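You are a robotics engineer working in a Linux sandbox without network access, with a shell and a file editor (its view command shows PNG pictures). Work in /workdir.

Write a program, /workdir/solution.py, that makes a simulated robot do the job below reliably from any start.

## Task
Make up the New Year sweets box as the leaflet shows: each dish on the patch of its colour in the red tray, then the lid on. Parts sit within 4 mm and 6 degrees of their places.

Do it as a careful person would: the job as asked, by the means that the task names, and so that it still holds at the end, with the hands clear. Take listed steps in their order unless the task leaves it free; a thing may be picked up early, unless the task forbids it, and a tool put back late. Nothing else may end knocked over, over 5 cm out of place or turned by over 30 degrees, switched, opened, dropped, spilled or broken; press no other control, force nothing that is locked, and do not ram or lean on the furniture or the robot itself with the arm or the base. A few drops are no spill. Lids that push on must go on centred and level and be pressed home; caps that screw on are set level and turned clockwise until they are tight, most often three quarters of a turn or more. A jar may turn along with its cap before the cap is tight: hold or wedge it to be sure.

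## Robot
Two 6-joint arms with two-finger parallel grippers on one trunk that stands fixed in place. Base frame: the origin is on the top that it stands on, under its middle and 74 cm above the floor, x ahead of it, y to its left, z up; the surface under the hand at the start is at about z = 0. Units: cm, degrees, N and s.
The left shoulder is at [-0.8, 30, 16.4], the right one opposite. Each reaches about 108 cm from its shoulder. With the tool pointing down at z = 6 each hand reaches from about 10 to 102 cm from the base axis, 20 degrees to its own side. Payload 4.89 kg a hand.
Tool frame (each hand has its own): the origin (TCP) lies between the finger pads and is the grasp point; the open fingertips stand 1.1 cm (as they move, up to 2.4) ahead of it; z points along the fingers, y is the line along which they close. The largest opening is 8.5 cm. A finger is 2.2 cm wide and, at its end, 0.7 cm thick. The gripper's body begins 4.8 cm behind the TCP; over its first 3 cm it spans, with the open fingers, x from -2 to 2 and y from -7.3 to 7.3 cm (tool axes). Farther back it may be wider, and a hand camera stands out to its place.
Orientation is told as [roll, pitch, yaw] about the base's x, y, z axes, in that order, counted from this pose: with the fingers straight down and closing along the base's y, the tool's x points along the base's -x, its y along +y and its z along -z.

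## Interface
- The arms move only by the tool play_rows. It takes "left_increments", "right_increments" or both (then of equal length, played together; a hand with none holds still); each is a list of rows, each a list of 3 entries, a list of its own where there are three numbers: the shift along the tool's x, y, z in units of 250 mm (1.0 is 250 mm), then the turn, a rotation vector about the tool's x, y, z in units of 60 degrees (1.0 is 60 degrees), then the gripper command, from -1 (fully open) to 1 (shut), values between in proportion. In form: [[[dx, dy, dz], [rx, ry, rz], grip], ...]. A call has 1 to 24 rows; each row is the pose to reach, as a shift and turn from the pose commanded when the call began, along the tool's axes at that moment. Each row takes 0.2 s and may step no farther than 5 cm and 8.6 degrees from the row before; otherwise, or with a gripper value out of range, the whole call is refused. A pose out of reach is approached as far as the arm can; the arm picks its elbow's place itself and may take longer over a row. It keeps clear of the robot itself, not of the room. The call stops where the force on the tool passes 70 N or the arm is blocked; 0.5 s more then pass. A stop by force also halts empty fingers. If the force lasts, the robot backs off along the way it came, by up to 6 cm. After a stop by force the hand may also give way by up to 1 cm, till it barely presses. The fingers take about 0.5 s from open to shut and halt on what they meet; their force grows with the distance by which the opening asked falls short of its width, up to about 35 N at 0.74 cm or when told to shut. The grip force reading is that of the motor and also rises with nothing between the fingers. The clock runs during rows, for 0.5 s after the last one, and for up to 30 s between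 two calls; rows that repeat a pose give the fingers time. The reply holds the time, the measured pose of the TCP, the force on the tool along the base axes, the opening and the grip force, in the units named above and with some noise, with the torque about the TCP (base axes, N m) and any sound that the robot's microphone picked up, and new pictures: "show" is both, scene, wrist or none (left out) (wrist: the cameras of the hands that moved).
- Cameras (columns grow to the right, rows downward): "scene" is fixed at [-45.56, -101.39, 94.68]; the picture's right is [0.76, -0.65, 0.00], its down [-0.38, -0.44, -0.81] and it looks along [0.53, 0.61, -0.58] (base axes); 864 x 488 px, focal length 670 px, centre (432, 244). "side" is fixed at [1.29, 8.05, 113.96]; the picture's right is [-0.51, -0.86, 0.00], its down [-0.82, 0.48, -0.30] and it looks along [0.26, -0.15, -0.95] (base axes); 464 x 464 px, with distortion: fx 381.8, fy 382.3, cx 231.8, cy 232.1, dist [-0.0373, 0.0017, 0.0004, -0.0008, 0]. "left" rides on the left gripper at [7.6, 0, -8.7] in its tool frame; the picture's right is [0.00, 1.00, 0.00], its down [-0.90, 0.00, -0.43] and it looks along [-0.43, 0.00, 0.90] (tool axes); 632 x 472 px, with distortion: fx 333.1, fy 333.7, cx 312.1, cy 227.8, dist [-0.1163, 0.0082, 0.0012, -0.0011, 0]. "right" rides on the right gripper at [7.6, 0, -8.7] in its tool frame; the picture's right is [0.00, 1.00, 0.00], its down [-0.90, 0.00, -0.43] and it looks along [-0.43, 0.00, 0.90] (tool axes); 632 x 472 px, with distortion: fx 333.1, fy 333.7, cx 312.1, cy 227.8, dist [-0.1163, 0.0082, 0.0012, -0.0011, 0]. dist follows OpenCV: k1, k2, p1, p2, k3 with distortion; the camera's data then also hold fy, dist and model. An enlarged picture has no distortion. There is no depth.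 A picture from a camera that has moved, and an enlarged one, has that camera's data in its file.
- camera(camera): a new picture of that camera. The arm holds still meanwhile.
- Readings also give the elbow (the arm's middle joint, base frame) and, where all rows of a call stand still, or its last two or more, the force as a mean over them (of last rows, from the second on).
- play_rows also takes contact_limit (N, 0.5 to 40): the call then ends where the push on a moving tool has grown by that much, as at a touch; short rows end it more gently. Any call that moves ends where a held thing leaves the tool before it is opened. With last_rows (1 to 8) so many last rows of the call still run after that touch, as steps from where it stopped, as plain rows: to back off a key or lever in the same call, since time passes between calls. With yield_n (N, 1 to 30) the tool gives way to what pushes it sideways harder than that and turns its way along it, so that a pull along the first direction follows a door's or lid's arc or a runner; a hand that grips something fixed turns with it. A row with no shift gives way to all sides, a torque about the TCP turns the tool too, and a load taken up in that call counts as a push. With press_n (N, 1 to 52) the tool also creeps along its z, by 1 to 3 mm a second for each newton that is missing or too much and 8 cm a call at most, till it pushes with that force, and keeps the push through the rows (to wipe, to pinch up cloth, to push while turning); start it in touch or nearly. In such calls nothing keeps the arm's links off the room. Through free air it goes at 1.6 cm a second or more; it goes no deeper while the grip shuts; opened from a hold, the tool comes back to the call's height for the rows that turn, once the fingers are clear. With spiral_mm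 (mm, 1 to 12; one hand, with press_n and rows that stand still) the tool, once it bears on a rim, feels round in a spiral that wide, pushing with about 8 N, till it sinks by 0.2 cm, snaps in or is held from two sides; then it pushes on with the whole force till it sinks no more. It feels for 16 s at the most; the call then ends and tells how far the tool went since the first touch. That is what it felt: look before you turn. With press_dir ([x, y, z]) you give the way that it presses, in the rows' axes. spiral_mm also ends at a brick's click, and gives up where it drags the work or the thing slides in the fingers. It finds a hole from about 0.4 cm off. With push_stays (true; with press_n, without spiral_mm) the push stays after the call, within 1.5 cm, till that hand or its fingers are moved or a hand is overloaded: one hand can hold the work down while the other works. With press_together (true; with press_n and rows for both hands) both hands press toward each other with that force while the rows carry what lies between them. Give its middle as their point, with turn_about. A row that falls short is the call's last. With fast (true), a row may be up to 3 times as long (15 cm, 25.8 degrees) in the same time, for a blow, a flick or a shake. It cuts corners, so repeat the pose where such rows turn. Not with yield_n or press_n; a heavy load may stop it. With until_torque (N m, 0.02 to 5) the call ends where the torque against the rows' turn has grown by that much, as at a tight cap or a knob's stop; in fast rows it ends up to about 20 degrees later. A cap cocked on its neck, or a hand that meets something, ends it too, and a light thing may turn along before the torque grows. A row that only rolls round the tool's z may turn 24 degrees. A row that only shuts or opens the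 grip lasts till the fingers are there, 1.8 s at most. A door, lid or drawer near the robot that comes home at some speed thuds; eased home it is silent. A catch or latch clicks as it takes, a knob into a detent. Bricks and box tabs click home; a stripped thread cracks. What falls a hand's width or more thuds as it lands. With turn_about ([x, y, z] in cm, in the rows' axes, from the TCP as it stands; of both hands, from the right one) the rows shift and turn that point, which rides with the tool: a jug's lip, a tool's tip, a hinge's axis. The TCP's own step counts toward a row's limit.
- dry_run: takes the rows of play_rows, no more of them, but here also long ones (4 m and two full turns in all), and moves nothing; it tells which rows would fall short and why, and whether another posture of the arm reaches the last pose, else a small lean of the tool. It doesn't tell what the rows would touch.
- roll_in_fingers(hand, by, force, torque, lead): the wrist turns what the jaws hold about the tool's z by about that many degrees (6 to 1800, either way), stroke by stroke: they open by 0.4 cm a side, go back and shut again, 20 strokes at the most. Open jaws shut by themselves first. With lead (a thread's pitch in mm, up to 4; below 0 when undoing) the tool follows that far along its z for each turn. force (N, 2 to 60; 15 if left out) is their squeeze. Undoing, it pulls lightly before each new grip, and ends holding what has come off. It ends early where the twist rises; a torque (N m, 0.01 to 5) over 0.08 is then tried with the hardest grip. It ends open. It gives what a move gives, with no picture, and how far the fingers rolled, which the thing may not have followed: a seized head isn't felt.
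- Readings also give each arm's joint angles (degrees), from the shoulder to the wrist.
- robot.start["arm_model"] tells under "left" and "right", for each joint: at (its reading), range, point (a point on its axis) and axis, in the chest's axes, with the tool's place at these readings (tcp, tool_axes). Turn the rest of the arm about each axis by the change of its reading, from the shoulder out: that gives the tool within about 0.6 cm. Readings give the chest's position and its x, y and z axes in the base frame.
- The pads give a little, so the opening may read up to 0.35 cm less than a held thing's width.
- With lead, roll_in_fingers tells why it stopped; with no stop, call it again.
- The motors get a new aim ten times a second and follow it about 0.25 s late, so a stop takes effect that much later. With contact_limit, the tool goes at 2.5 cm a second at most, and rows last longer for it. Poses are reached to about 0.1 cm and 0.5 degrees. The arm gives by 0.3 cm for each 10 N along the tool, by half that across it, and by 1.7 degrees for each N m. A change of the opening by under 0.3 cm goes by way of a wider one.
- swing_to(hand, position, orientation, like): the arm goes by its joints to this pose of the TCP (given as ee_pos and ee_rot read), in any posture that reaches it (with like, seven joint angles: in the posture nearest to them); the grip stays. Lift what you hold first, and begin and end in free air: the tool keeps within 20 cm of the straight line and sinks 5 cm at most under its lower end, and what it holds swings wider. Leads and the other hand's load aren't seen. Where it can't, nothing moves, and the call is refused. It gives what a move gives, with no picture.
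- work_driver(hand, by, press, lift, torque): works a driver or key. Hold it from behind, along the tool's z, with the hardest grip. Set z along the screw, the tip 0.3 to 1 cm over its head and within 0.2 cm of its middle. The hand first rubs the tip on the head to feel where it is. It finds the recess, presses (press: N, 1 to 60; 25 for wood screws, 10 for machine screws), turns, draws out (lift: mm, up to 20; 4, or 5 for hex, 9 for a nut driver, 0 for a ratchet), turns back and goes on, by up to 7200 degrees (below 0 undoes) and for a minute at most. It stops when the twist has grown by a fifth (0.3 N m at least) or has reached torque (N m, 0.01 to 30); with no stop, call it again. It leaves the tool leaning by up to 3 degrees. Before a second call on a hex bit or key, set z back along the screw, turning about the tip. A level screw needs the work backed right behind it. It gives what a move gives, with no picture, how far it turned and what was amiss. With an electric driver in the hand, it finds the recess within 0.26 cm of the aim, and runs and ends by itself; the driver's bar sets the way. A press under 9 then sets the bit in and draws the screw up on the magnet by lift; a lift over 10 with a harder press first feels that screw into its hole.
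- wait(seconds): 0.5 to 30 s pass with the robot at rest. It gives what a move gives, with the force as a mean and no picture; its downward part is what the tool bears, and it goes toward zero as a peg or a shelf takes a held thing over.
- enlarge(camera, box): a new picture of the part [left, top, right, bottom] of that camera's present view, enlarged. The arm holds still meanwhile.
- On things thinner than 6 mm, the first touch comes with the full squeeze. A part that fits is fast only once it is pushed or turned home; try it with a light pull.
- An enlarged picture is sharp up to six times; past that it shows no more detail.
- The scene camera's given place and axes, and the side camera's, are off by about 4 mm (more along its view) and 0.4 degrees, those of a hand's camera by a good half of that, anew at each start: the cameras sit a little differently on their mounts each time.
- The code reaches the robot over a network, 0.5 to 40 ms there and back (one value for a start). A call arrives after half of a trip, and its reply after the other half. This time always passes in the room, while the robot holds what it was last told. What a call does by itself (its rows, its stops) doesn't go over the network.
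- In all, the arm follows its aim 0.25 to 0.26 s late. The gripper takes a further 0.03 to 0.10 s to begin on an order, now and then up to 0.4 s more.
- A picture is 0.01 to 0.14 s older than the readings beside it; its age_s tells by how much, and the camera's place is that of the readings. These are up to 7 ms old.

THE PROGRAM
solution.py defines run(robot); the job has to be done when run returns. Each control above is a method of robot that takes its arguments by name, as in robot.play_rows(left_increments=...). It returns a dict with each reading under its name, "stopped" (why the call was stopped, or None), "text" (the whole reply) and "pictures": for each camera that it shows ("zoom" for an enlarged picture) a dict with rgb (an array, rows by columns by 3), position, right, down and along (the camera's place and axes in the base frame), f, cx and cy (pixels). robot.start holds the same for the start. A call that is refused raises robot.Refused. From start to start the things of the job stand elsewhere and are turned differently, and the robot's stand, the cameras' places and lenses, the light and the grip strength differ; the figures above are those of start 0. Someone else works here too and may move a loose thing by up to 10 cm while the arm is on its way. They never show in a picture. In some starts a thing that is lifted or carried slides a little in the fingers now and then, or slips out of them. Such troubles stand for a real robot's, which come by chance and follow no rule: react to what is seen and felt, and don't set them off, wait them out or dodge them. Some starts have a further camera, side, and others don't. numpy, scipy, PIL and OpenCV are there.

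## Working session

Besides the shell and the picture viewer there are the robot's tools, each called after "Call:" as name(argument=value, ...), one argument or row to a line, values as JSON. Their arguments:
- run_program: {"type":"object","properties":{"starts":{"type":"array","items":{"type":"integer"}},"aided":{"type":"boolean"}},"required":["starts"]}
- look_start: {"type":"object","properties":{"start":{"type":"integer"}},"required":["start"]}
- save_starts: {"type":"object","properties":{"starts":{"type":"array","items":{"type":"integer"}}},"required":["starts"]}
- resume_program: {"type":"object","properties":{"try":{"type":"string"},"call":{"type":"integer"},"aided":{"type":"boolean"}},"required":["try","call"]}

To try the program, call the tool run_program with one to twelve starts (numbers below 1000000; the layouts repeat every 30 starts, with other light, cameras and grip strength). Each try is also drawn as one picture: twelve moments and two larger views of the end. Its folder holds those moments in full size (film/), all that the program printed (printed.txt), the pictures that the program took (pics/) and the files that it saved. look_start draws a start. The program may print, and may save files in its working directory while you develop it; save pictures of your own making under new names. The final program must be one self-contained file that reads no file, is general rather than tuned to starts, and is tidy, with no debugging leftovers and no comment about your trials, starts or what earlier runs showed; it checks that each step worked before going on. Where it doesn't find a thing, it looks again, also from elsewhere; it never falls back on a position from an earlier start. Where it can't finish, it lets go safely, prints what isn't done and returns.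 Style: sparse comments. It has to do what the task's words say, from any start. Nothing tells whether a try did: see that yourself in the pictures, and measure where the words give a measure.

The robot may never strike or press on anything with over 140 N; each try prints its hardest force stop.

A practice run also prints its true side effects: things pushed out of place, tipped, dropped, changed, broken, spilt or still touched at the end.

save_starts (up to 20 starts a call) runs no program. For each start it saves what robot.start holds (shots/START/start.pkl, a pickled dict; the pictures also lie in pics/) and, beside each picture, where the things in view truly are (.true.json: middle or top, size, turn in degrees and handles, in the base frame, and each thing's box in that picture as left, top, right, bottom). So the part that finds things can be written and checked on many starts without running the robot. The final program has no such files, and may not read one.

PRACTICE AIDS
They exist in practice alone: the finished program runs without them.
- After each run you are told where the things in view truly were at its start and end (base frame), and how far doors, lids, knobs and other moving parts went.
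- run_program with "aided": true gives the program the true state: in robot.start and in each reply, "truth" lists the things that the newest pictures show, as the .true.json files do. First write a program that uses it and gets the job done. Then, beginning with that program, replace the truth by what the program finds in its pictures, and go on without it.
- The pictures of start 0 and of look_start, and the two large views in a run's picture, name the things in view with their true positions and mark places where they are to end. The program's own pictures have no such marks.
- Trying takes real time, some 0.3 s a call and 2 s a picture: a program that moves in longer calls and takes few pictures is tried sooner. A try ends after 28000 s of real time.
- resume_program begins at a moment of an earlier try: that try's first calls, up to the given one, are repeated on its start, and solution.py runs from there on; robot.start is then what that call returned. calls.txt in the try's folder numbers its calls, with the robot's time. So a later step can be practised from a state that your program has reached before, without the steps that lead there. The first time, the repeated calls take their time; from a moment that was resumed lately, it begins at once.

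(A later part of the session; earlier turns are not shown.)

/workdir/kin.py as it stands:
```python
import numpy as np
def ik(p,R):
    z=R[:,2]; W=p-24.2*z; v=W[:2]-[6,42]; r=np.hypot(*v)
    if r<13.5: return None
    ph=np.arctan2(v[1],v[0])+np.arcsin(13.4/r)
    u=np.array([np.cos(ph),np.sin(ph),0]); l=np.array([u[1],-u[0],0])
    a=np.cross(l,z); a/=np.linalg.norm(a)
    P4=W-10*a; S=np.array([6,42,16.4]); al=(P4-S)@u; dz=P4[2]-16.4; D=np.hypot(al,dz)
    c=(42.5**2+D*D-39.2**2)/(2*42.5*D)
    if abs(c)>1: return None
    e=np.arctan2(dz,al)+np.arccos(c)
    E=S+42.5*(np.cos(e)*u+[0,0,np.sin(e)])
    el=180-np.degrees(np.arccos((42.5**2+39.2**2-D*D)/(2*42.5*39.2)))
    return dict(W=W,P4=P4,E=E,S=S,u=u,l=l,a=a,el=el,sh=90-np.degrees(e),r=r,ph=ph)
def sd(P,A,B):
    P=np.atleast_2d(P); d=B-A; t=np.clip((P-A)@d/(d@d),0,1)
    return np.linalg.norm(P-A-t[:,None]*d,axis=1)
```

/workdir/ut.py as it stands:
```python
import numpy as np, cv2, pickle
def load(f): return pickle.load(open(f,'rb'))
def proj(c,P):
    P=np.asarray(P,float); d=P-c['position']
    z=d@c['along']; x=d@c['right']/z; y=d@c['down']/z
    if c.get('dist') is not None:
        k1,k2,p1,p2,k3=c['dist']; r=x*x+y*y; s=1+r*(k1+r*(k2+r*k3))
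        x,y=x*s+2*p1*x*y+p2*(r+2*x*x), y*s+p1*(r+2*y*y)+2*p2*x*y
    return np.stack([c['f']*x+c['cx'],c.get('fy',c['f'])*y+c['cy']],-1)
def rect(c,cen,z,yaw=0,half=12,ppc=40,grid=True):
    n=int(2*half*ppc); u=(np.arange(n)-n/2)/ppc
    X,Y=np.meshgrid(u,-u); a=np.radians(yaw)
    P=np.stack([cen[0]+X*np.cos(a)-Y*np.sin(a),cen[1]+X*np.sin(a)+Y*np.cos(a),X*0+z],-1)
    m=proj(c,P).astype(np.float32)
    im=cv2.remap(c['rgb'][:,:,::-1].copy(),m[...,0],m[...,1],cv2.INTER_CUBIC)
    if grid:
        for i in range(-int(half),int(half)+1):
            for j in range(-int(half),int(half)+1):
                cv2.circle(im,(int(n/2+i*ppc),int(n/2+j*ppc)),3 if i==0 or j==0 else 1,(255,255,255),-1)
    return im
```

Call:
run_program(
  starts=[3],
  aided=true,
)

```text
start 3: the program ran to its end; ended at 139 s after 62 calls; force stops 0; side effects: none; picture: runs/009_start3/film.png
truly, at the start (base frame, cm): pink petal dish middle [26.8, -16.4, 1.9], turned -170.0 degrees; yellow petal dish middle [22.7, 32.5, 1.9], turned -99.0 degrees; green petal dish middle [41.7, 22.6, 1.9], turned 83.0 degrees; blue petal dish middle [19.4, -27.6, 1.9], turned -101.0 degrees; purple petal dish middle [24.3, 22.8, 1.9], turned -101.0 degrees; round centre dish middle [56.1, 30.9, 1.9], turned -161.0 degrees; gift tray lid middle [42.5, -24.0, 3.6], turned -90.0 degrees; leaflet middle [62.4, 2.0, 13.3], turned -90.0 degrees; round gift tray middle [32.0, 2.0, 1.1], turned -90.0 degrees
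truly, at the end (base frame, cm): pink petal dish middle [26.8, -16.4, 1.9], turned -170.0 degrees; yellow petal dish middle [22.7, 32.5, 1.9], turned -99.0 degrees; green petal dish middle [41.7, 22.6, 1.9], turned 83.0 degrees; blue petal dish middle [19.4, -27.6, 1.9], turned -101.0 degrees; purple petal dish middle [24.3, 22.8, 1.9], turned -101.0 degrees; round centre dish middle [56.1, 30.9, 1.9], turned -161.0 degrees; gift tray lid middle [42.5, -24.0, 3.6], turned -90.0 degrees; round gift tray middle [32.0, 2.0, 1.1], turned -90.0 degrees; leaflet middle [62.4, 2.0, 13.3], turned -90.0 degrees
.96] | right_ee_pos: [51.96, -21.18, 26.59] | right_
[16.95, 8.11, 1.66] [0.02, -0.22, 0.78]
[17.  8.  5.] err [ 0.2  -0.22  0.26] [-0.2 -0.1  0.2] 111.5 
grip -0.32 5.64 0.1 [-0.4, 0.4, -0.2] None
[17.   8.   3.2] err [ 0.   -0.13  0.09] [-0.2 -0.1  0.2] 115.4 
[17.   8.   0.5] err [ 0.04 -0.13  1.47] [-0.1 -0.1  0.2] 118.3 stopped in row 12 (left hand): the force on the tool changed by as much as was asked; the commanded pose now lies on the row's line, as far along as the tool got
time_s: 118.3 | left_ee_pos: [17.04, 7.87, 1.97] | left_ee_rot: [-0.1, -0.1, 0.2] | left_contact_force: [-0.9, -0.8, 1.5] | left_moment: [-0.01, 0.01, 0.02] | left_finger_gap: 5.64 | left_grip_force: 0.1 | left_joint angles: [50.1, 2.2, 0.0, 144.4, 146.7, 90.0, 50.3] | left_elbow: [6.56, 40.46, 58.76] | right_ee_pos: [51.96, -21.18, 26.59] | right_
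[17.04, 7.87, 1.97] [0.55, -0.21, 0.71]
[17.  8.  5.] err [ 0.02  0.02 -0.07] [-0.2 -0.1  0.2] 121.1 
grip 0.4 2.53 0.0 [-0.1, 0.3, 0.7] None
[17.   8.   3.2] err [ 0.    0.06 -0.03] [-0.2 -0.1  0.2] 125.0 
[17.   8.   0.5] err [-0.02 -0.04  1.9 ] [-0.1 -0.1  0.2] 127.2 stopped in row 8 (left hand): the force on the tool changed by as much as was asked; the commanded pose now lies on the row's line, as far along as the tool got
time_s: 127.2 | left_ee_pos: [16.98, 7.96, 2.4] | left_ee_rot: [-0.1, -0.1, 0.2] | left_contact_force: [0.0, 0.0, -0.8] | left_moment: [0.0, 0.0, 0.0] | left_finger_gap: 2.53 | left_grip_force: 0.1 | left_joint angles: [50.1, 1.2, 0.0, 144.3, 145.7, 90.0, 50.3] | left_elbow: [5.87, 40.98, 59.09] | right_ee_pos: [51.96, -21.18, 26.59] | right_ee_rot
[16.98, 7.96, 2.4] [-0.21, 0.2, 0.63]
[17.  8.  5.] err [0.05 0.03 0.1 ] [-0.2 -0.1  0.2] 130.0 
grip 1 0.02 18.9 [0.0, -0.2, -0.8] None
[17.   8.   3.2] err [-0.03  0.05  0.02] [-0.2 -0.1  0.2] 133.9 
[17.   8.   0.5] err [0.02 0.02 1.87] [-0.1 -0.1  0.2] 136.2 stopped in row 9 (left hand): the force on the tool changed by as much as was asked; the commanded pose now lies on the row's line, as far along as the tool got
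time_s: 136.2 | left_ee_pos: [17.02, 8.02, 2.37] | left_ee_rot: [-0.1, -0.1, 0.2] | left_contact_force: [-0.2, -0.4, 0.0] | left_moment: [-0.04, -0.01, -0.03] | left_finger_gap: 0.02 | left_grip_force: 18.9 | left_joint angles: [50.0, 1.2, 0.0, 144.4, 145.7, 89.9, 50.2] | left_elbow: [6.0, 41.15, 58.87] | right_ee_pos: [51.96, -21.18, 26.59] | righ
[17.02, 8.03, 2.37] [-0.13, 0.08, 0.21]
[17.  8.  5.] err [ 0.01 -0.02  0.07] [-0.2 -0.1  0.2] 139.0
```

```bash
cd /workdir; head -48 $(ls -d runs/* | tail -1)/printed.txt | cut -c1-330
```

```text
[58. 26. 36.] err [-0.04  0.08  0.01] [ 0.  -0.1  0. ] 1.6 
[36. 10. 30.] err [-0.13  0.09 -0.04] [ 0.1 -0.2  0. ] 4.2 
lin
[32.  2. 14.] err [ 0.17 -0.2   0.2 ] [0.2 0.  0. ] 6.0 
[40. 14. 16.] err [ 0.13 -0.28  0.15] [-0.1  0.1  0.1] 7.7 
[30.  6. 14.] err [ 0.04  0.04 -0.03] [-0.  -0.2 -0.1] 9.4 
[36. 10. 30.] err [ 0.15 -0.02  0.06] [-0.2 -0.1 -0. ] 11.2 
lin slow
[32.  2. 14.] err [0.06 0.04 0.1 ] [ 0.  -0.1  0. ] 15.7 
[40. 14. 16.] err [ 0.    0.04 -0.08] [-0.2  0.2 -0.1] 20.3 
[30.  6. 14.] err [-0.02 -0.05 -0.1 ] [-0.2 -0.1  0.2] 24.8 
[36. 10. 30.] err [-0.18 -0.01 -0.01] [-0.3 -0.1  0.2] 29.4 
smooth
[32.  2. 14.] err [-0.03  0.    0.09] [-0.1 -0.   0.2] 32.3 
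[40. 14. 16.] err [ 0.03 -0.07 -0.01] [ 0.  -0.3 -0.1] 35.3 
[30.  6. 14.] err [-0.09 -0.13  0.12] [ 0.2 -0.1  0. ] 38.2 
[36. 10. 30.] err [-0.04  0.01 -0.01] [ 0.2 -0.1  0. ] 41.2 
smooth slow
[32.  2. 14.] err [-0.02 -0.04 -0.1 ] [ 0.1 -0.1  0. ] 46.5 
[40. 14. 16.] err [-0.01  0.    0.01] [-0.1 -0.1 -0.1] 51.9 
[30.  6. 14.] err [-0.05 -0.02  0.02] [-0.2 -0.1  0.2] 57.2 
[36. 10. 30.] err [ 0.07 -0.06 -0.04] [-0.2 -0.1  0.2] 62.6 
[32.  2. 14.] err [-0.01 -0.03  0.1 ] [-0.2 -0.1  0.2] 65.5 
small
[32.1  2.  14. ] err [-0.05  0.05  0.1 ] [-0.2 -0.1  0.2] 66.7 
[32.2  2.  14. ] err [-0.07  0.02  0.01] [-0.2 -0.1  0.2] 67.8 
[32.3  2.  14. ] err [-0.05  0.06  0.  ] [-0.2 -0.1  0.2] 69.0 
[32.2  2.  14. ] err [-0.06  0.01  0.06] [-0.2 -0.1  0.2] 70.1 
[32.1  2.  14. ] err [-0.04 -0.06  0.03] [-0.2 -0.1  0.2] 71.2 
[32.1  2.1 14. ] err [0.   0.01 0.03] [-0.2 -0.1  0.2] 72.4 
[32.1  2.2 14. ] err [ 0.   -0.09  0.02] [-0.2 -0.1  0.2] 73.5 
[32.1  2.  14. ] err [ 0.05 -0.04  0.03] [-0.2 -0.1  0.2] 74.7 
[32.1  2.  14. ] err [ 0.05 -0.04  0.04] [-0.2 -0.1  0.2] 75.8 
[32.1  2.  13. ] err [ 0.08 -0.04  0.04] [-0.2 -0.1  0.2] 77.0 
[32.1  2.  12. ] err [ 0.13 -0.07  0.13] [-0.2 -0.1  0.2] 78.1 
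[32.1  2.  11. ] err [ 0.03 -0.03  0.11] [-0.2 -0.1  0.2] 79.3 
[32.1  2.  14. ] err [-0.03  0.13 -0.01] [-0.2 -0.1  0.2] 80.4 
contact
[32.1  2.   9. ] err [ 0.04 -0.07  0.  ] [-0.2 -0.1  0.2] 83.0 
[32.1  2.  14. ] err [ 0.07 -0.02 -0.08] [-0.2 -0.1  0.2] 84.3 
[32.1  2.   9. ] err [ 0.06 -0.03 -0.06] [-0.2 -0.1  0.2] 86.9 
[32.1  2.  14. ] err [ 0.22  0.07 -0.03] [-0.2 -0.1  0.2] 88.2 
[17.  8. 14.] err [ 0.01 -0.05 -0.05] [-0.2 -0.1  0.2] 91.2 
grip -1 8.51 0.1 [-0.1, -0.5, -1.2] None
[17.   8.   3.2] err [ 0.05 -0.1   0.03] [-0.2 -0.1  0.2] 94.8 
[17.   8.   0.5] err [0.01 0.   0.58] [-0.1 -0.1  0.2] 98.9 stopped in row 17 (left hand): the force on the tool changed by as much as was asked; the commanded pose now lies on the row's line, as far along as the tool got
time_s: 98.9 | left_ee_pos: [17.01, 8.0, 1.08] | left_ee_rot: [-0.1, -0.1, 0.2] | left_contact_force: [1.3, -0.6, 0.6] | left_moment: [0.04, 0.02, -0.01] | left_finger_gap: 8.51 | left_grip_force: 0.2 | left_joint angles: [50.0, 3.7, 0.0, 145.1, 149.0, 90.0, 50.2] | left_elbow: [7.21, 39.38, 58.83] | right_ee_pos: [51.96, -21.18
[17.0, 8.01, 1.08] [0.16, -0.13, 1.0]
```

```bash
cd /workdir
cat > m4.py <<'E'
from kin import *
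import pickle,itertools
out=pickle.load(open('runs/008_start3/dry.pkl','rb'))
F=[];Y=[];S_=[]
for p,R,t in out:
    ok=t.startswith('every')
    if not ok and not t.startswith('left hand would fall short: row 3 (row 3: the arm'): continue
    k=ik(p,R)
    if k is None or k['el']>158.3: continue
    S,l,E,W,P4=k['S'],k['l'],k['E'],k['W'],k['P4']
    T=lambda a: p+np.array(list(a),float)@R.T
    pr=itertools.product
    groups={'body':T([0,0,z] for z in range(-8,-22,-2)),'cam':T([[7.6,0,-8.7]]),'knuck':T(pr((-1,1),(-6,6),(-5,-7))),'link':T(pr((-1,1),(-5.5,5.5),(-2.5,))),'tip':T(pr((-1,1),(-4.6,4.6),(1,-1)))}
    Z=np.array([0,0,1.])
    caps={'foot':(S-16.4*Z,S-10*Z),'col':(S-10*Z,S+2*Z),'sh':(S+3.8*l,S+15.8*l),'up':(S+13.8*l,E+13.8*l),'fore':(E+.7*l,P4-12.7*l)}
    F.append({g+'-'+c:sd(P,*AB).min() for g,P in groups.items() for c,AB in caps.items()}|{'P4z':P4[2],'Wz':W[2]}); Y.append(ok); S_.append(t[75:95])
Y=np.array(Y); print(len(Y),Y.sum())
K=list(F[0]); A=np.array([[f[k] for k in K] for f in F])
mn=A[Y].min(0); left=~Y
for it in range(8):
    c=(A[left]<mn).sum(0); i=c.argmax()
    if c[i]==0: break
    print(K[i],'minOK',np.sort(A[Y,i])[:4].round(1),'explains',c[i]); left&=A[:,i]>=mn[i]
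print({k:round(float(m),1) for k,m in zip(K,mn) if m<16})
print('unexplained',left.sum())
for j in np.where(left)[0]: a=A[j]; print([(K[i],round(float(a[i]),1),round(float(a[i]-mn[i]),1)) for i in np.argsort(a-mn)[:3]],S_[j])
E
python3 m4.py; cat > m5.py <<'E'
from ut import *
ims=[]
for s in (3,28,0):
    d=load(f'shots/{s}/start.pkl'); c=d['pictures']['side']
    ims.append(rect(c,(30,0),0,0,75,4,False))
    for x in range(-40,110,10):
        for y in range(-70,80,10): cv2.circle(ims[-1],(300+(x-30)*4,300-y*4),2 if x and y else 4,(0,255,255),-1)
cv2.imwrite('pics/v.png',np.hstack(ims))
E
python3 m5.py
```

```text
456 379
body-up minOK [14.2 14.3 14.8 15.4] explains 32
link-col minOK [11.6 11.7 12.2 12.3] explains 16
link-up minOK [10.4 10.6 10.7 10.9] explains 6
cam-up minOK [10.1 10.5 10.6 10.9] explains 4
knuck-up minOK [ 9.5  9.6 10.2 10.2] explains 2
tip-foot minOK [10.3 10.8 10.9 11.1] explains 2
{'body-sh': 13.6, 'body-up': 14.2, 'body-fore': 12.6, 'cam-foot': 14.1, 'cam-col': 11.9, 'cam-sh': 8.6, 'cam-up': 10.1, 'cam-fore': 8.9, 'knuck-foot': 12.4, 'knuck-col': 11.9, 'knuck-sh': 8.4, 'knuck-up': 9.5, 'knuck-fore': 10.4, 'link-foot': 11.7, 'link-col': 11.6, 'link-sh': 9.6, 'link-up': 10.4, 'link-fore': 14.3, 'tip-foot': 10.3, 'tip-col': 10.5, 'tip-sh': 10.8, 'tip-up': 11.1}
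unexplained 15
[('link-up', 10.5, 0.1), ('tip-up', 11.4, 0.3), ('tip-sh', 11.2, 0.4)] dy; short by 1.9 cm 
[('cam-foot', 14.5, 0.3), ('knuck-up', 10.0, 0.4), ('cam-col', 12.7, 0.8)] dy; short by 0.8 cm 
[('knuck-up', 10.1, 0.6), ('link-up', 11.1, 0.6), ('link-sh', 10.6, 1.1)] dy; short by 0.8 cm 
[('knuck-up', 9.6, 0.1), ('link-up', 10.9, 0.5), ('knuck-sh', 9.4, 1.0)] dy; short by 2.1 cm 
[('tip-col', 11.0, 0.6), ('tip-foot', 11.0, 0.7), ('link-col', 12.9, 1.3)] dy; short by 0.5 cm 
[('knuck-up', 10.0, 0.5), ('link-up', 11.5, 1.1), ('knuck-sh', 9.6, 1.2)] dy; short by 1.2 cm 
[('Wz', 17.9, 0.5), ('cam-fore', 10.1, 1.2), ('body-fore', 13.8, 1.2)] dy; short by 9.8 cm 
[('Wz', 17.8, 0.4), ('tip-fore', 16.8, 0.7), ('body-fore', 13.3, 0.8)] dy; short by 14.0 cm
[('link-up', 11.0, 0.6), ('knuck-up', 10.3, 0.8), ('tip-sh', 11.6, 0.8)] dy; short by 1.9 cm 
[('knuck-up', 9.6, 0.0), ('link-up', 10.6, 0.2), ('link-col', 12.4, 0.7)] dy; short by 2.9 cm 
[('cam-up', 10.2, 0.1), ('cam-sh', 9.4, 0.8), ('cam-foot', 15.4, 1.3)] dy; short by 0.6 cm 
[('cam-up', 10.4, 0.3), ('cam-sh', 10.2, 1.6), ('cam-foot', 16.9, 2.8)] dy; short by 1.1 cm 
[('knuck-up', 10.6, 1.1), ('link-up', 12.3, 1.9), ('knuck-sh', 10.6, 2.2)] dy; short by 0.5 cm 
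[('knuck-up', 9.6, 0.0), ('body-up', 14.6, 0.4), ('link-up', 11.0, 0.6)] dy; short by 2.2 cm 
[('tip-col', 10.9, 0.4), ('tip-foot', 10.7, 0.4), ('link-col', 12.1, 0.4)] dy; short by 0.4 cm 
```

View /workdir/pics/v.png

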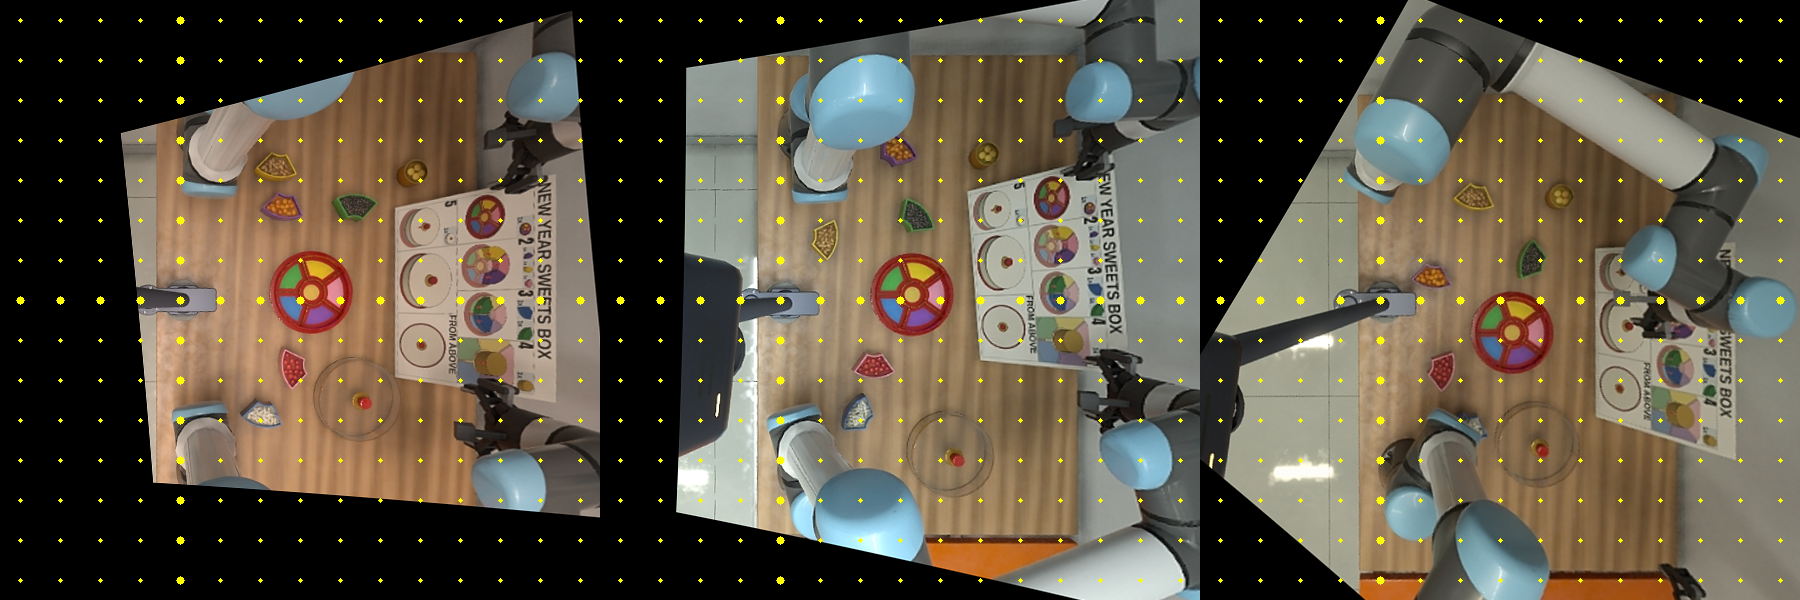

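```bash
cd /workdir
cat > base2.py <<'E'
import numpy as np, cv2, pickle
from scipy.spatial.transform import Rotation as Rot
R0=np.diag([-1.,1,-1])
def rot(r,p,y): return Rot.from_euler('xyz',[r,p,y],degrees=True).as_matrix()@R0
class A:
    def __init__(s,robot,h):
        s.robot=robot; s.h=h; s.r=dict(robot.start); s.g=-1; s.p,s.R=s.pose()
    def pose(s): return np.array(s.r[s.h+'_ee_pos'],float), rot(*s.r[s.h+'_ee_rot'])
    def go(s,p,R=None,n=None,ease=True,**kw):
        R=s.R if R is None else R
        p=np.array(p,float); v=Rot.from_matrix(s.R.T@R).as_rotvec(degrees=True)
        n=n or int(min(24,max(4,np.linalg.norm(p-s.p)/2.5+1,np.linalg.norm(v)/5+1)))
        t=np.arange(1,n+1)/n
        if ease: t=t*t*(3-2*t)
        if 'press_n' in kw: kw['press_dir']=list(s.R.T@[0,0,-1.])
        r=s.robot.play_rows(**{s.h+'_increments':[[list(s.R.T@(p-s.p)*k/25),list(v*k/60),s.g] for k in t]},**kw); s.r.update(r)
        q,Q=s.pose()
        print(s.h[0],np.round(p,2),'err',np.round(q-p,2),s.r[s.h+'_contact_force'],s.r[s.h+'_finger_gap'],(r['stopped'] or '')[:70],[l for l in r['text'].split('\n') if ':' not in l or 'sound' in l or 'press' in l][:3])
        s.p,s.R=(q,R) if r['stopped'] or 'press_n' in kw else (p,R)
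    def grip(s,gap):
        s.g=1-gap/4.25
        s.r.update(s.robot.play_rows(**{s.h+'_increments':[[[0,0,0],[0,0,0],s.g]]*2})); print('gap',s.r[s.h+'_finger_gap'])
    def pic(s,name,box=None):
        r=s.robot.enlarge(camera=s.h,box=box) if box else s.robot.camera(camera=s.h)
        p=r['pictures']['zoom' if box else s.h]; s.r.update(r)
        cv2.imwrite(name+'.png',p['rgb'][:,:,::-1])
        pickle.dump((p,{k:v for k,v in s.r.items() if k not in('pictures',)},r.get('truth')),open(name+'.pkl','wb'))
    def true(s,n):
        t=[t for t in s.r['truth'] if n in t['name']][0]; print('   ',t['name'],t['centre'],t['yaw'],t['tilt']); return t
E
cat > e5.py <<'E'
def run(robot):
    L=A(robot,'left'); a=A(robot,'right')
    L.go([54,13,36]); L.go([40,38,34])
    a.go([38,-45,25]); a.pic('s0'); a.grip(0)
    a.go([32,-43,14],rot(0,30,-0))
    a.go([32,-43,14],rot(0,35,0)@Rot.from_euler('z',-80,degrees=True).as_matrix())
    tip=np.array([20.,-42.9,3.8])
    p=tip-2.37*a.R[:,2]
    a.go(p+[3,0,3]); a.pic('d0'); a.go(p+[0,0,1.2]); a.go(p+[0,0,-1.5],n=12,ease=False,contact_limit=2.5); a.true('blue')
    for k in range(2):
        a.go(a.p+[5,0,0],n=14,press_n=3); a.true('blue')
    a.pic('d1')
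    a.go(a.p+[0,0,8]); a.go([34,-40,18],rot(0,0,0)); a.grip(6.8); a.pic('d2')
    t=a.true('blue'); y=np.radians(t['yaw']); c=np.array(t['centre'][:2])+0.12*np.array([np.cos(y),np.sin(y)])
    yaw=(t['yaw']+90+90)%180-90; flip=(yaw-t['yaw'])
    a.go([*c,11],rot(0,0,yaw)); a.go([*c,4.1]); a.grip(0); a.go([*c,12.5]); a.true('blue')
    yy=(-144+flip+180)%360-180; d=np.array([32,-8])+6*np.array([np.cos(np.radians(-144)),np.sin(np.radians(-144))])
    a.go([*d,9.3],rot(0,0,yy)); a.pic('p0'); a.true('blue'); a.go([*d,6.8]); a.pic('p1')
    a.go([*d,4.0],n=14,ease=False,contact_limit=4); a.true('blue'); a.grip(6.5); a.go([*d,12]); a.pic('p2'); a.true('blue')
    a.grip(4.5); a.go([41.9,-31.7,14],rot(0,0,0)); a.pic('k0'); a.go([41.9,-31.7,6],n=20,ease=False,contact_limit=3); a.go(a.p+[0,0,0.5]); a.grip(0); a.pic('k1')
    z=a.p[2]
    a.go(a.p+[0,0,5.5]); a.go([32,-8,z+5.5]); a.pic('k2'); a.true('lid'); a.go([32,-8,z+2.6]); a.pic('k3')
    a.go([32,-8,z-0.3],n=14,ease=False,contact_limit=4); a.true('lid'); a.go(a.p,n=6,press_n=12); a.true('lid'); a.pic('k4')
    a.go(a.p+[1.2,0,0],n=12,ease=False,contact_limit=15); a.true('round gift'); a.true('lid'); a.go([32,-8,a.p[2]])
    a.grip(8.5); a.go(a.p+[0,0,8]); a.pic('k5')
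    a.go([22,-10,20],rot(0,0,60)); a.go([22,-10,18],rot(0,0,160)); a.pic('m0')
    a.go([8,-18,14],rot(0,0,100)); a.pic('m1')
E
cat base2.py e5.py > solution.py
```

```text
(no output)
```

Call:
run_program(
  starts=[8],
  aided=true,
)

```text
start 8: the program ran to its end; ended at 89 s after 55 calls; force stops 0; side effects: none; picture: runs/010_start8/film.png
truly, at the start (base frame, cm): pink petal dish middle [12.5, -25.1, 1.9], turned -16.0 degrees; yellow petal dish middle [23.5, 22.1, 1.9], turned 155.0 degrees; green petal dish middle [37.9, 11.5, 1.9], turned -104.0 degrees; blue petal dish middle [19.9, -42.9, 1.9], turned -172.0 degrees; purple petal dish middle [48.5, 22.6, 1.9], turned -44.0 degrees; round centre dish middle [32.7, 36.9, 1.9], turned -136.0 degrees; gift tray lid middle [41.9, -31.7, 3.6], turned -88.0 degrees; leaflet middle [62.4, -8.0, 13.3], turned -90.0 degrees; matcha biscuit pack middle [34.2, -85.9, 1.1], turned -84.0 degrees; round gift tray middle [32.0, -8.0, 1.1], turned -90.0 degrees; matcha biscuit pack middle [45.3, -85.8, 1.1], turned -99.0 degrees; strawberry biscuit pack middle [23.6, -85.6, 1.1], turned -79.0 degrees
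truly, at the end (base frame, cm): pink petal dish middle [12.5, -25.1, 1.9], turned -16.0 degrees; yellow petal dish middle [23.5, 22.1, 1.9], turned 155.0 degrees; green petal dish middle [37.9, 11.5, 1.9], turned -104.0 degrees; purple petal dish middle [48.5, 22.6, 1.9], turned -44.0 degrees; round centre dish middle [32.7, 36.9, 1.9], turned -136.0 degrees; gift tray lid middle [32.0, -8.0, 4.2], turned -88.0 degrees; round gift tray middle [32.0, -8.0, 1.1], turned -90.0 degrees
0.04 -0.01] [0.7, -0.2, 0.8] 0.0  []
    blue petal dish [24.1, -42.9, 1.9] -173.0 0
r [ 31.39 -42.89   6.09] err [ 0.   -0.03 -0.16] [-0.4, -0.2, -0.6] 0.0  []
    blue petal dish [27.4, -42.9, 1.9] -173.0 0
r [ 31.39 -42.92  13.93] err [-0.08  0.01 -0.03] [0.6, 0.6, 0.2] 0.0  []
r [ 34. -40.  18.] err [-0.01 -0.01 -0.06] [0.0, -0.3, -0.4] 0.0  []
gap 6.82
    blue petal dish [27.4, -42.9, 1.9] -173.0 0
r [ 27.28 -42.91  11.  ] err [-0.04  0.05  0.02] [-0.3, -0.2, 0.6] 6.82  []
r [ 27.28 -42.91   4.1 ] err [ 0.02 -0.03  2.26] [0.7, 0.2, -0.3] 6.82  []
gap 0.0
r [ 27.28 -42.91  12.5 ] err [-0.02  0.01  2.25] [1.0, -0.9, 0.8] 0.0  []
    blue petal dish [27.4, -42.9, 1.9] -173.0 0
r [ 27.15 -11.53   9.3 ] err [-0.14 -0.    2.26] [0.4, -0.3, 0.4] 0.0  []
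    blue petal dish [27.4, -42.9, 1.9] -173.0 0
r [ 27.15 -11.53   6.8 ] err [-0.05 -0.    2.17] [0.3, 0.5, -0.5] 0.0  []
r [ 27.15 -11.53   4.  ] err [-0.09 -0.    2.22] [-0.1, -0.4, 0.4] 0.0  []
    blue petal dish [27.4, -42.9, 1.9] -173.0 0
gap 6.56
r [ 27.15 -11.53  12.  ] err [-0.14  0.05  2.27] [0.1, -0.2, 0.0] 6.56  []
    blue petal dish [27.4, -42.9, 1.9] -173.0 0
gap 4.57
r [ 41.9 -31.7  14. ] err [0.04 0.02 2.19] [-0.4, -0.2, -1.1] 4.57  []
r [ 41.9 -31.7   6. ] err [-0.01  0.04  2.19] [0.1, 0.4, 0.5] 4.57  []
r [ 41.9 -31.7   6.5] err [-0.01  0.04  2.18] [-1.0, 0.4, 0.2] 4.57  []
gap 2.7
r [ 41.9 -31.7  12. ] err [-0.04  0.1   2.18] [0.5, -0.6, -2.7] 2.7  []
r [32. -8. 12.] err [-0.08  0.12  2.11] [0.2, 0.3, -1.2] 2.7  []
    gift tray lid [32.0, -7.9, 9.0] -88.0 0
r [32.  -8.   9.1] err [-0.06  0.13  2.26] [-0.5, -1.0, -2.5] 2.7  []
r [32.  -8.   6.2] err [-0.01  0.05  3.09] [0.1, -0.7, -3.2] 2.7 stopped in row 12 (right hand): the force on the tool changed by as mu []
    gift tray lid [32.0, -7.9, 4.2] -88.0 0
r [31.99 -7.95  9.29] err [0.01 0.01 0.  ] [-2.4, -0.9, 9.4] 2.7  []
    gift tray lid [32.0, -7.9, 4.2] -88.0 0
r [33.2  -7.94  9.29] err [-1.01 -0.03 -0.05] [0.8, 0.3, -1.4] 2.7 stopped in row 5 (right hand): the force on the tool changed by as muc []
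    round gift tray [32.0, -8.0, 1.1] -90.0 0
    gift tray lid [32.2, -8.0, 4.2] -88.0 0
r [32.   -8.    9.24] err [0.   0.04 0.01] [0.1, 0.1, -0.5] 2.7  []
gap 8.51
r [32.   -8.   17.24] err [-0.09  0.03  0.04] [0.7, 0.3, 0.3] 8.51  []
r [ 22. -10.  20.] err [-0.01  0.16  0.02] [0.4, 0.0, 0.0] 8.51  []
r [ 22. -10.  18.] err [-0.07  0.15  0.07] [1.3, 0.2, -1.2] 8.51  []
r [  8. -18.  14.] err [0.02 0.16 0.02] [0.4, -1.1, 0.5] 8.51  []
```

```bash
cd /workdir; D=$(ls -d runs/* | tail -1); head -32 $D/printed.txt | cut -c1-230; python3 -c "
import cv2,numpy as np
a=[cv2.imread(f'$D/{n}.png') for n in 'd0 d1 p0 p2 k1 k2 k5 m0 m1'.split()]
m=np.vstack([np.hstack(a[i:i+3]) for i in (0,3,6)])
cv2.imwrite('pics/v.png',m)"
```

```text
l [54. 13. 36.] err [-0.01  0.08 -0.04] [-0.7, -0.2, 0.1] 8.53  []
l [40. 38. 34.] err [-0.02 -0.02 -0.02] [0.0, 0.5, -0.9] 8.53  []
r [ 38. -45.  25.] err [-0.07 -0.02  0.03] [0.1, 0.0, 0.0] 8.53  []
gap 0.0
r [ 32. -43.  14.] err [-0.02 -0.08  0.05] [-0.1, 0.0, 0.6] 0.0  []
r [ 32. -43.  14.] err [0.04 0.04 0.05] [0.4, -0.3, -0.8] 0.0  []
r [ 24.36 -42.9    8.74] err [-0.02  0.   -0.01] [-1.0, -1.3, -0.6] 0.0  []
r [ 21.36 -42.9    6.94] err [ 0.03 -0.02  0.03] [-0.5, -0.5, 0.0] 0.0  []
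r [ 21.36 -42.9    4.24] err [ 0.07 -0.03  1.86] [0.0, 0.6, -0.1] 0.0 stopped in row 5 (right hand): the force on the tool changed by as muc []
    blue petal dish [19.9, -42.9, 1.9] -172.0 0
r [ 26.43 -42.93   6.1 ] err [-0.04  0.04 -0.01] [0.7, -0.2, 0.8] 0.0  []
    blue petal dish [24.1, -42.9, 1.9] -173.0 0
r [ 31.39 -42.89   6.09] err [ 0.   -0.03 -0.16] [-0.4, -0.2, -0.6] 0.0  []
    blue petal dish [27.4, -42.9, 1.9] -173.0 0
r [ 31.39 -42.92  13.93] err [-0.08  0.01 -0.03] [0.6, 0.6, 0.2] 0.0  []
r [ 34. -40.  18.] err [-0.01 -0.01 -0.06] [0.0, -0.3, -0.4] 0.0  []
gap 6.82
    blue petal dish [27.4, -42.9, 1.9] -173.0 0
r [ 27.28 -42.91  11.  ] err [-0.04  0.05  0.02] [-0.3, -0.2, 0.6] 6.82  []
r [ 27.28 -42.91   4.1 ] err [ 0.02 -0.03  2.26] [0.7, 0.2, -0.3] 6.82  []
gap 0.0
r [ 27.28 -42.91  12.5 ] err [-0.02  0.01  2.25] [1.0, -0.9, 0.8] 0.0  []
    blue petal dish [27.4, -42.9, 1.9] -173.0 0
r [ 27.15 -11.53   9.3 ] err [-0.14 -0.    2.26] [0.4, -0.3, 0.4] 0.0  []
    blue petal dish [27.4, -42.9, 1.9] -173.0 0
r [ 27.15 -11.53   6.8 ] err [-0.05 -0.    2.17] [0.3, 0.5, -0.5] 0.0  []
r [ 27.15 -11.53   4.  ] err [-0.09 -0.    2.22] [-0.1, -0.4, 0.4] 0.0  []
    blue petal dish [27.4, -42.9, 1.9] -173.0 0
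gap 6.56
r [ 27.15 -11.53  12.  ] err [-0.14  0.05  2.27] [0.1, -0.2, 0.0] 6.56  []
    blue petal dish [27.4, -42.9, 1.9] -173.0 0
gap 4.57
```

View /workdir/pics/v.png

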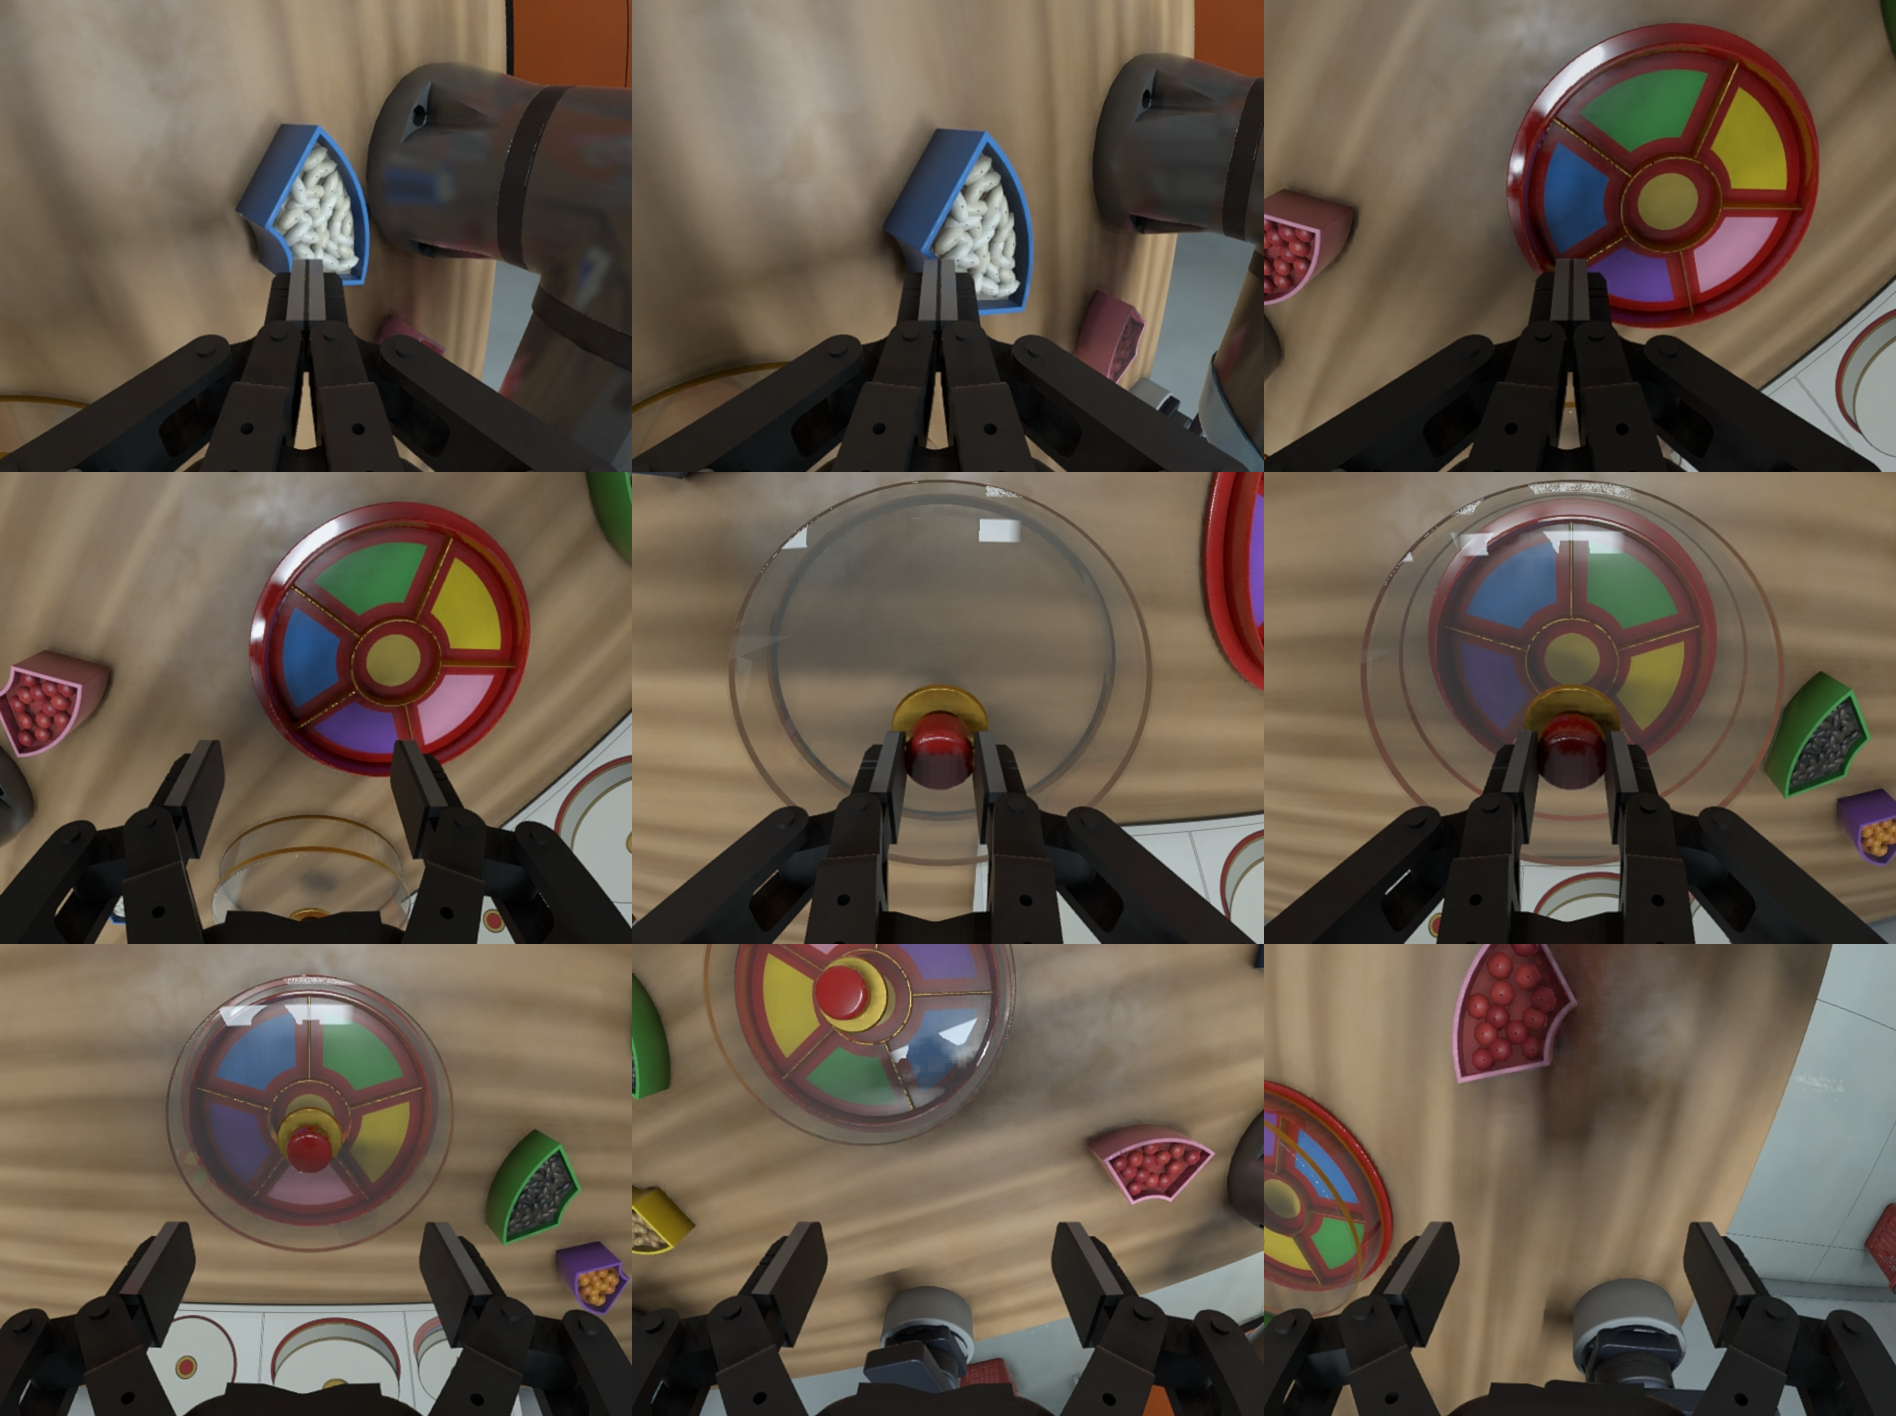

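```bash
cd /workdir
cat > m5.py <<'E'
from ut import *
rows=[]
for z in (8,11):
    ims=[]
    for s,cam in ((2,'scene'),(25,'scene'),(3,'side'),(22,'side')):
        c=load(f'shots/{s}/start.pkl')['pictures'][cam]
        ims.append(rect(c,(0,0),z,0,12,16))
    rows.append(np.hstack(ims))
cv2.imwrite('pics/v.png',np.vstack(rows))
E
python3 m5.py
cat > m6.py <<'E'
from ut import *
from scipy.optimize import least_squares
D='runs/007_start3/'
def ray(c,u,v):
    d=c['along']+c['right']*(u-c['cx'])/c['f']+c['down']*(v-c['cy'])/c['f']; return c['position'],d
for n,pts in (('t3',[(315,172,'outer foot'),(315,184,'outer top'),(315,240,'wall foot'),(315,295,'wall top'),]),('t4',[(312,113,'ring top near'),(312,85,'ring foot near'),(312,125,'patch near'),(312,236,'patch far'),(312,265,'ring foot far'),(312,291,'ring top far'),(312,362,'pink far'),(312,378,'wall foot far'),(312,427,'wall top far')]),('l2',[(315,20,'lid foot'),(315,33,'lid ring'),(315,138,'top ring lo'),(315,156,'top ring hi'),(305,368,'disc'),])):
    c=load(D+n+'.pkl')[0]
    for u,v,name in pts:
        o,d=ray(c,u,v); print(n,name,[(z,round(float((o+d*(z-o[2])/d[2])[0]-(32 if n[0]=='t' else 42.5)),2)) for z in ((0,0.6,1.4,1.6,2.2) if n[0]=='t' else (0,0.3,4.2,4.5,4.8,5))])
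E
python3 m6.py
```

```text
t3 outer foot [(0, -10.36), (0.6, -10.59), (1.4, -10.89), (1.6, -10.96), (2.2, -11.19)]
t3 outer top [(0, -10.16), (0.6, -10.39), (1.4, -10.7), (1.6, -10.78), (2.2, -11.01)]
t3 wall foot [(0, -9.14), (0.6, -9.41), (1.4, -9.77), (1.6, -9.86), (2.2, -10.13)]
t3 wall top [(0, -8.03), (0.6, -8.35), (1.4, -8.77), (1.6, -8.87), (2.2, -9.19)]
t4 ring top near [(0, -1.92), (0.6, -2.47), (1.4, -3.21), (1.6, -3.39), (2.2, -3.94)]
t4 ring foot near [(0, -2.78), (0.6, -3.3), (1.4, -3.99), (1.6, -4.16), (2.2, -4.68)]
t4 patch near [(0, -1.54), (0.6, -2.1), (1.4, -2.86), (1.6, -3.05), (2.2, -3.61)]
t4 patch far [(0, 2.55), (0.6, 1.82), (1.4, 0.86), (1.6, 0.62), (2.2, -0.11)]
t4 ring foot far [(0, 3.8), (0.6, 3.03), (1.4, 2.0), (1.6, 1.74), (2.2, 0.97)]
t4 ring top far [(0, 5.01), (0.6, 4.19), (1.4, 3.1), (1.6, 2.83), (2.2, 2.01)]
t4 pink far [(0, 8.78), (0.6, 7.81), (1.4, 6.53), (1.6, 6.21), (2.2, 5.24)]
t4 wall foot far [(0, 9.74), (0.6, 8.74), (1.4, 7.4), (1.6, 7.07), (2.2, 6.07)]
t4 wall top far [(0, 12.98), (0.6, 11.85), (1.4, 10.35), (1.6, 9.98), (2.2, 8.85)]
l2 lid foot [(0, -9.87), (0.3, -10.1), (4.2, -13.16), (4.5, -13.4), (4.8, -13.64), (5, -13.79)]
l2 lid ring [(0, -9.5), (0.3, -9.75), (4.2, -12.89), (4.5, -13.13), (4.8, -13.37), (5, -13.53)]
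l2 top ring lo [(0, -6.12), (0.3, -6.42), (4.2, -10.34), (4.5, -10.64), (4.8, -10.94), (5, -11.15)]
l2 top ring hi [(0, -5.45), (0.3, -5.76), (4.2, -9.84), (4.5, -10.15), (4.8, -10.46), (5, -10.67)]
l2 disc [(0, 5.69), (0.3, 5.18), (4.2, -1.44), (4.5, -1.95), (4.8, -2.46), (5, -2.8)]
```

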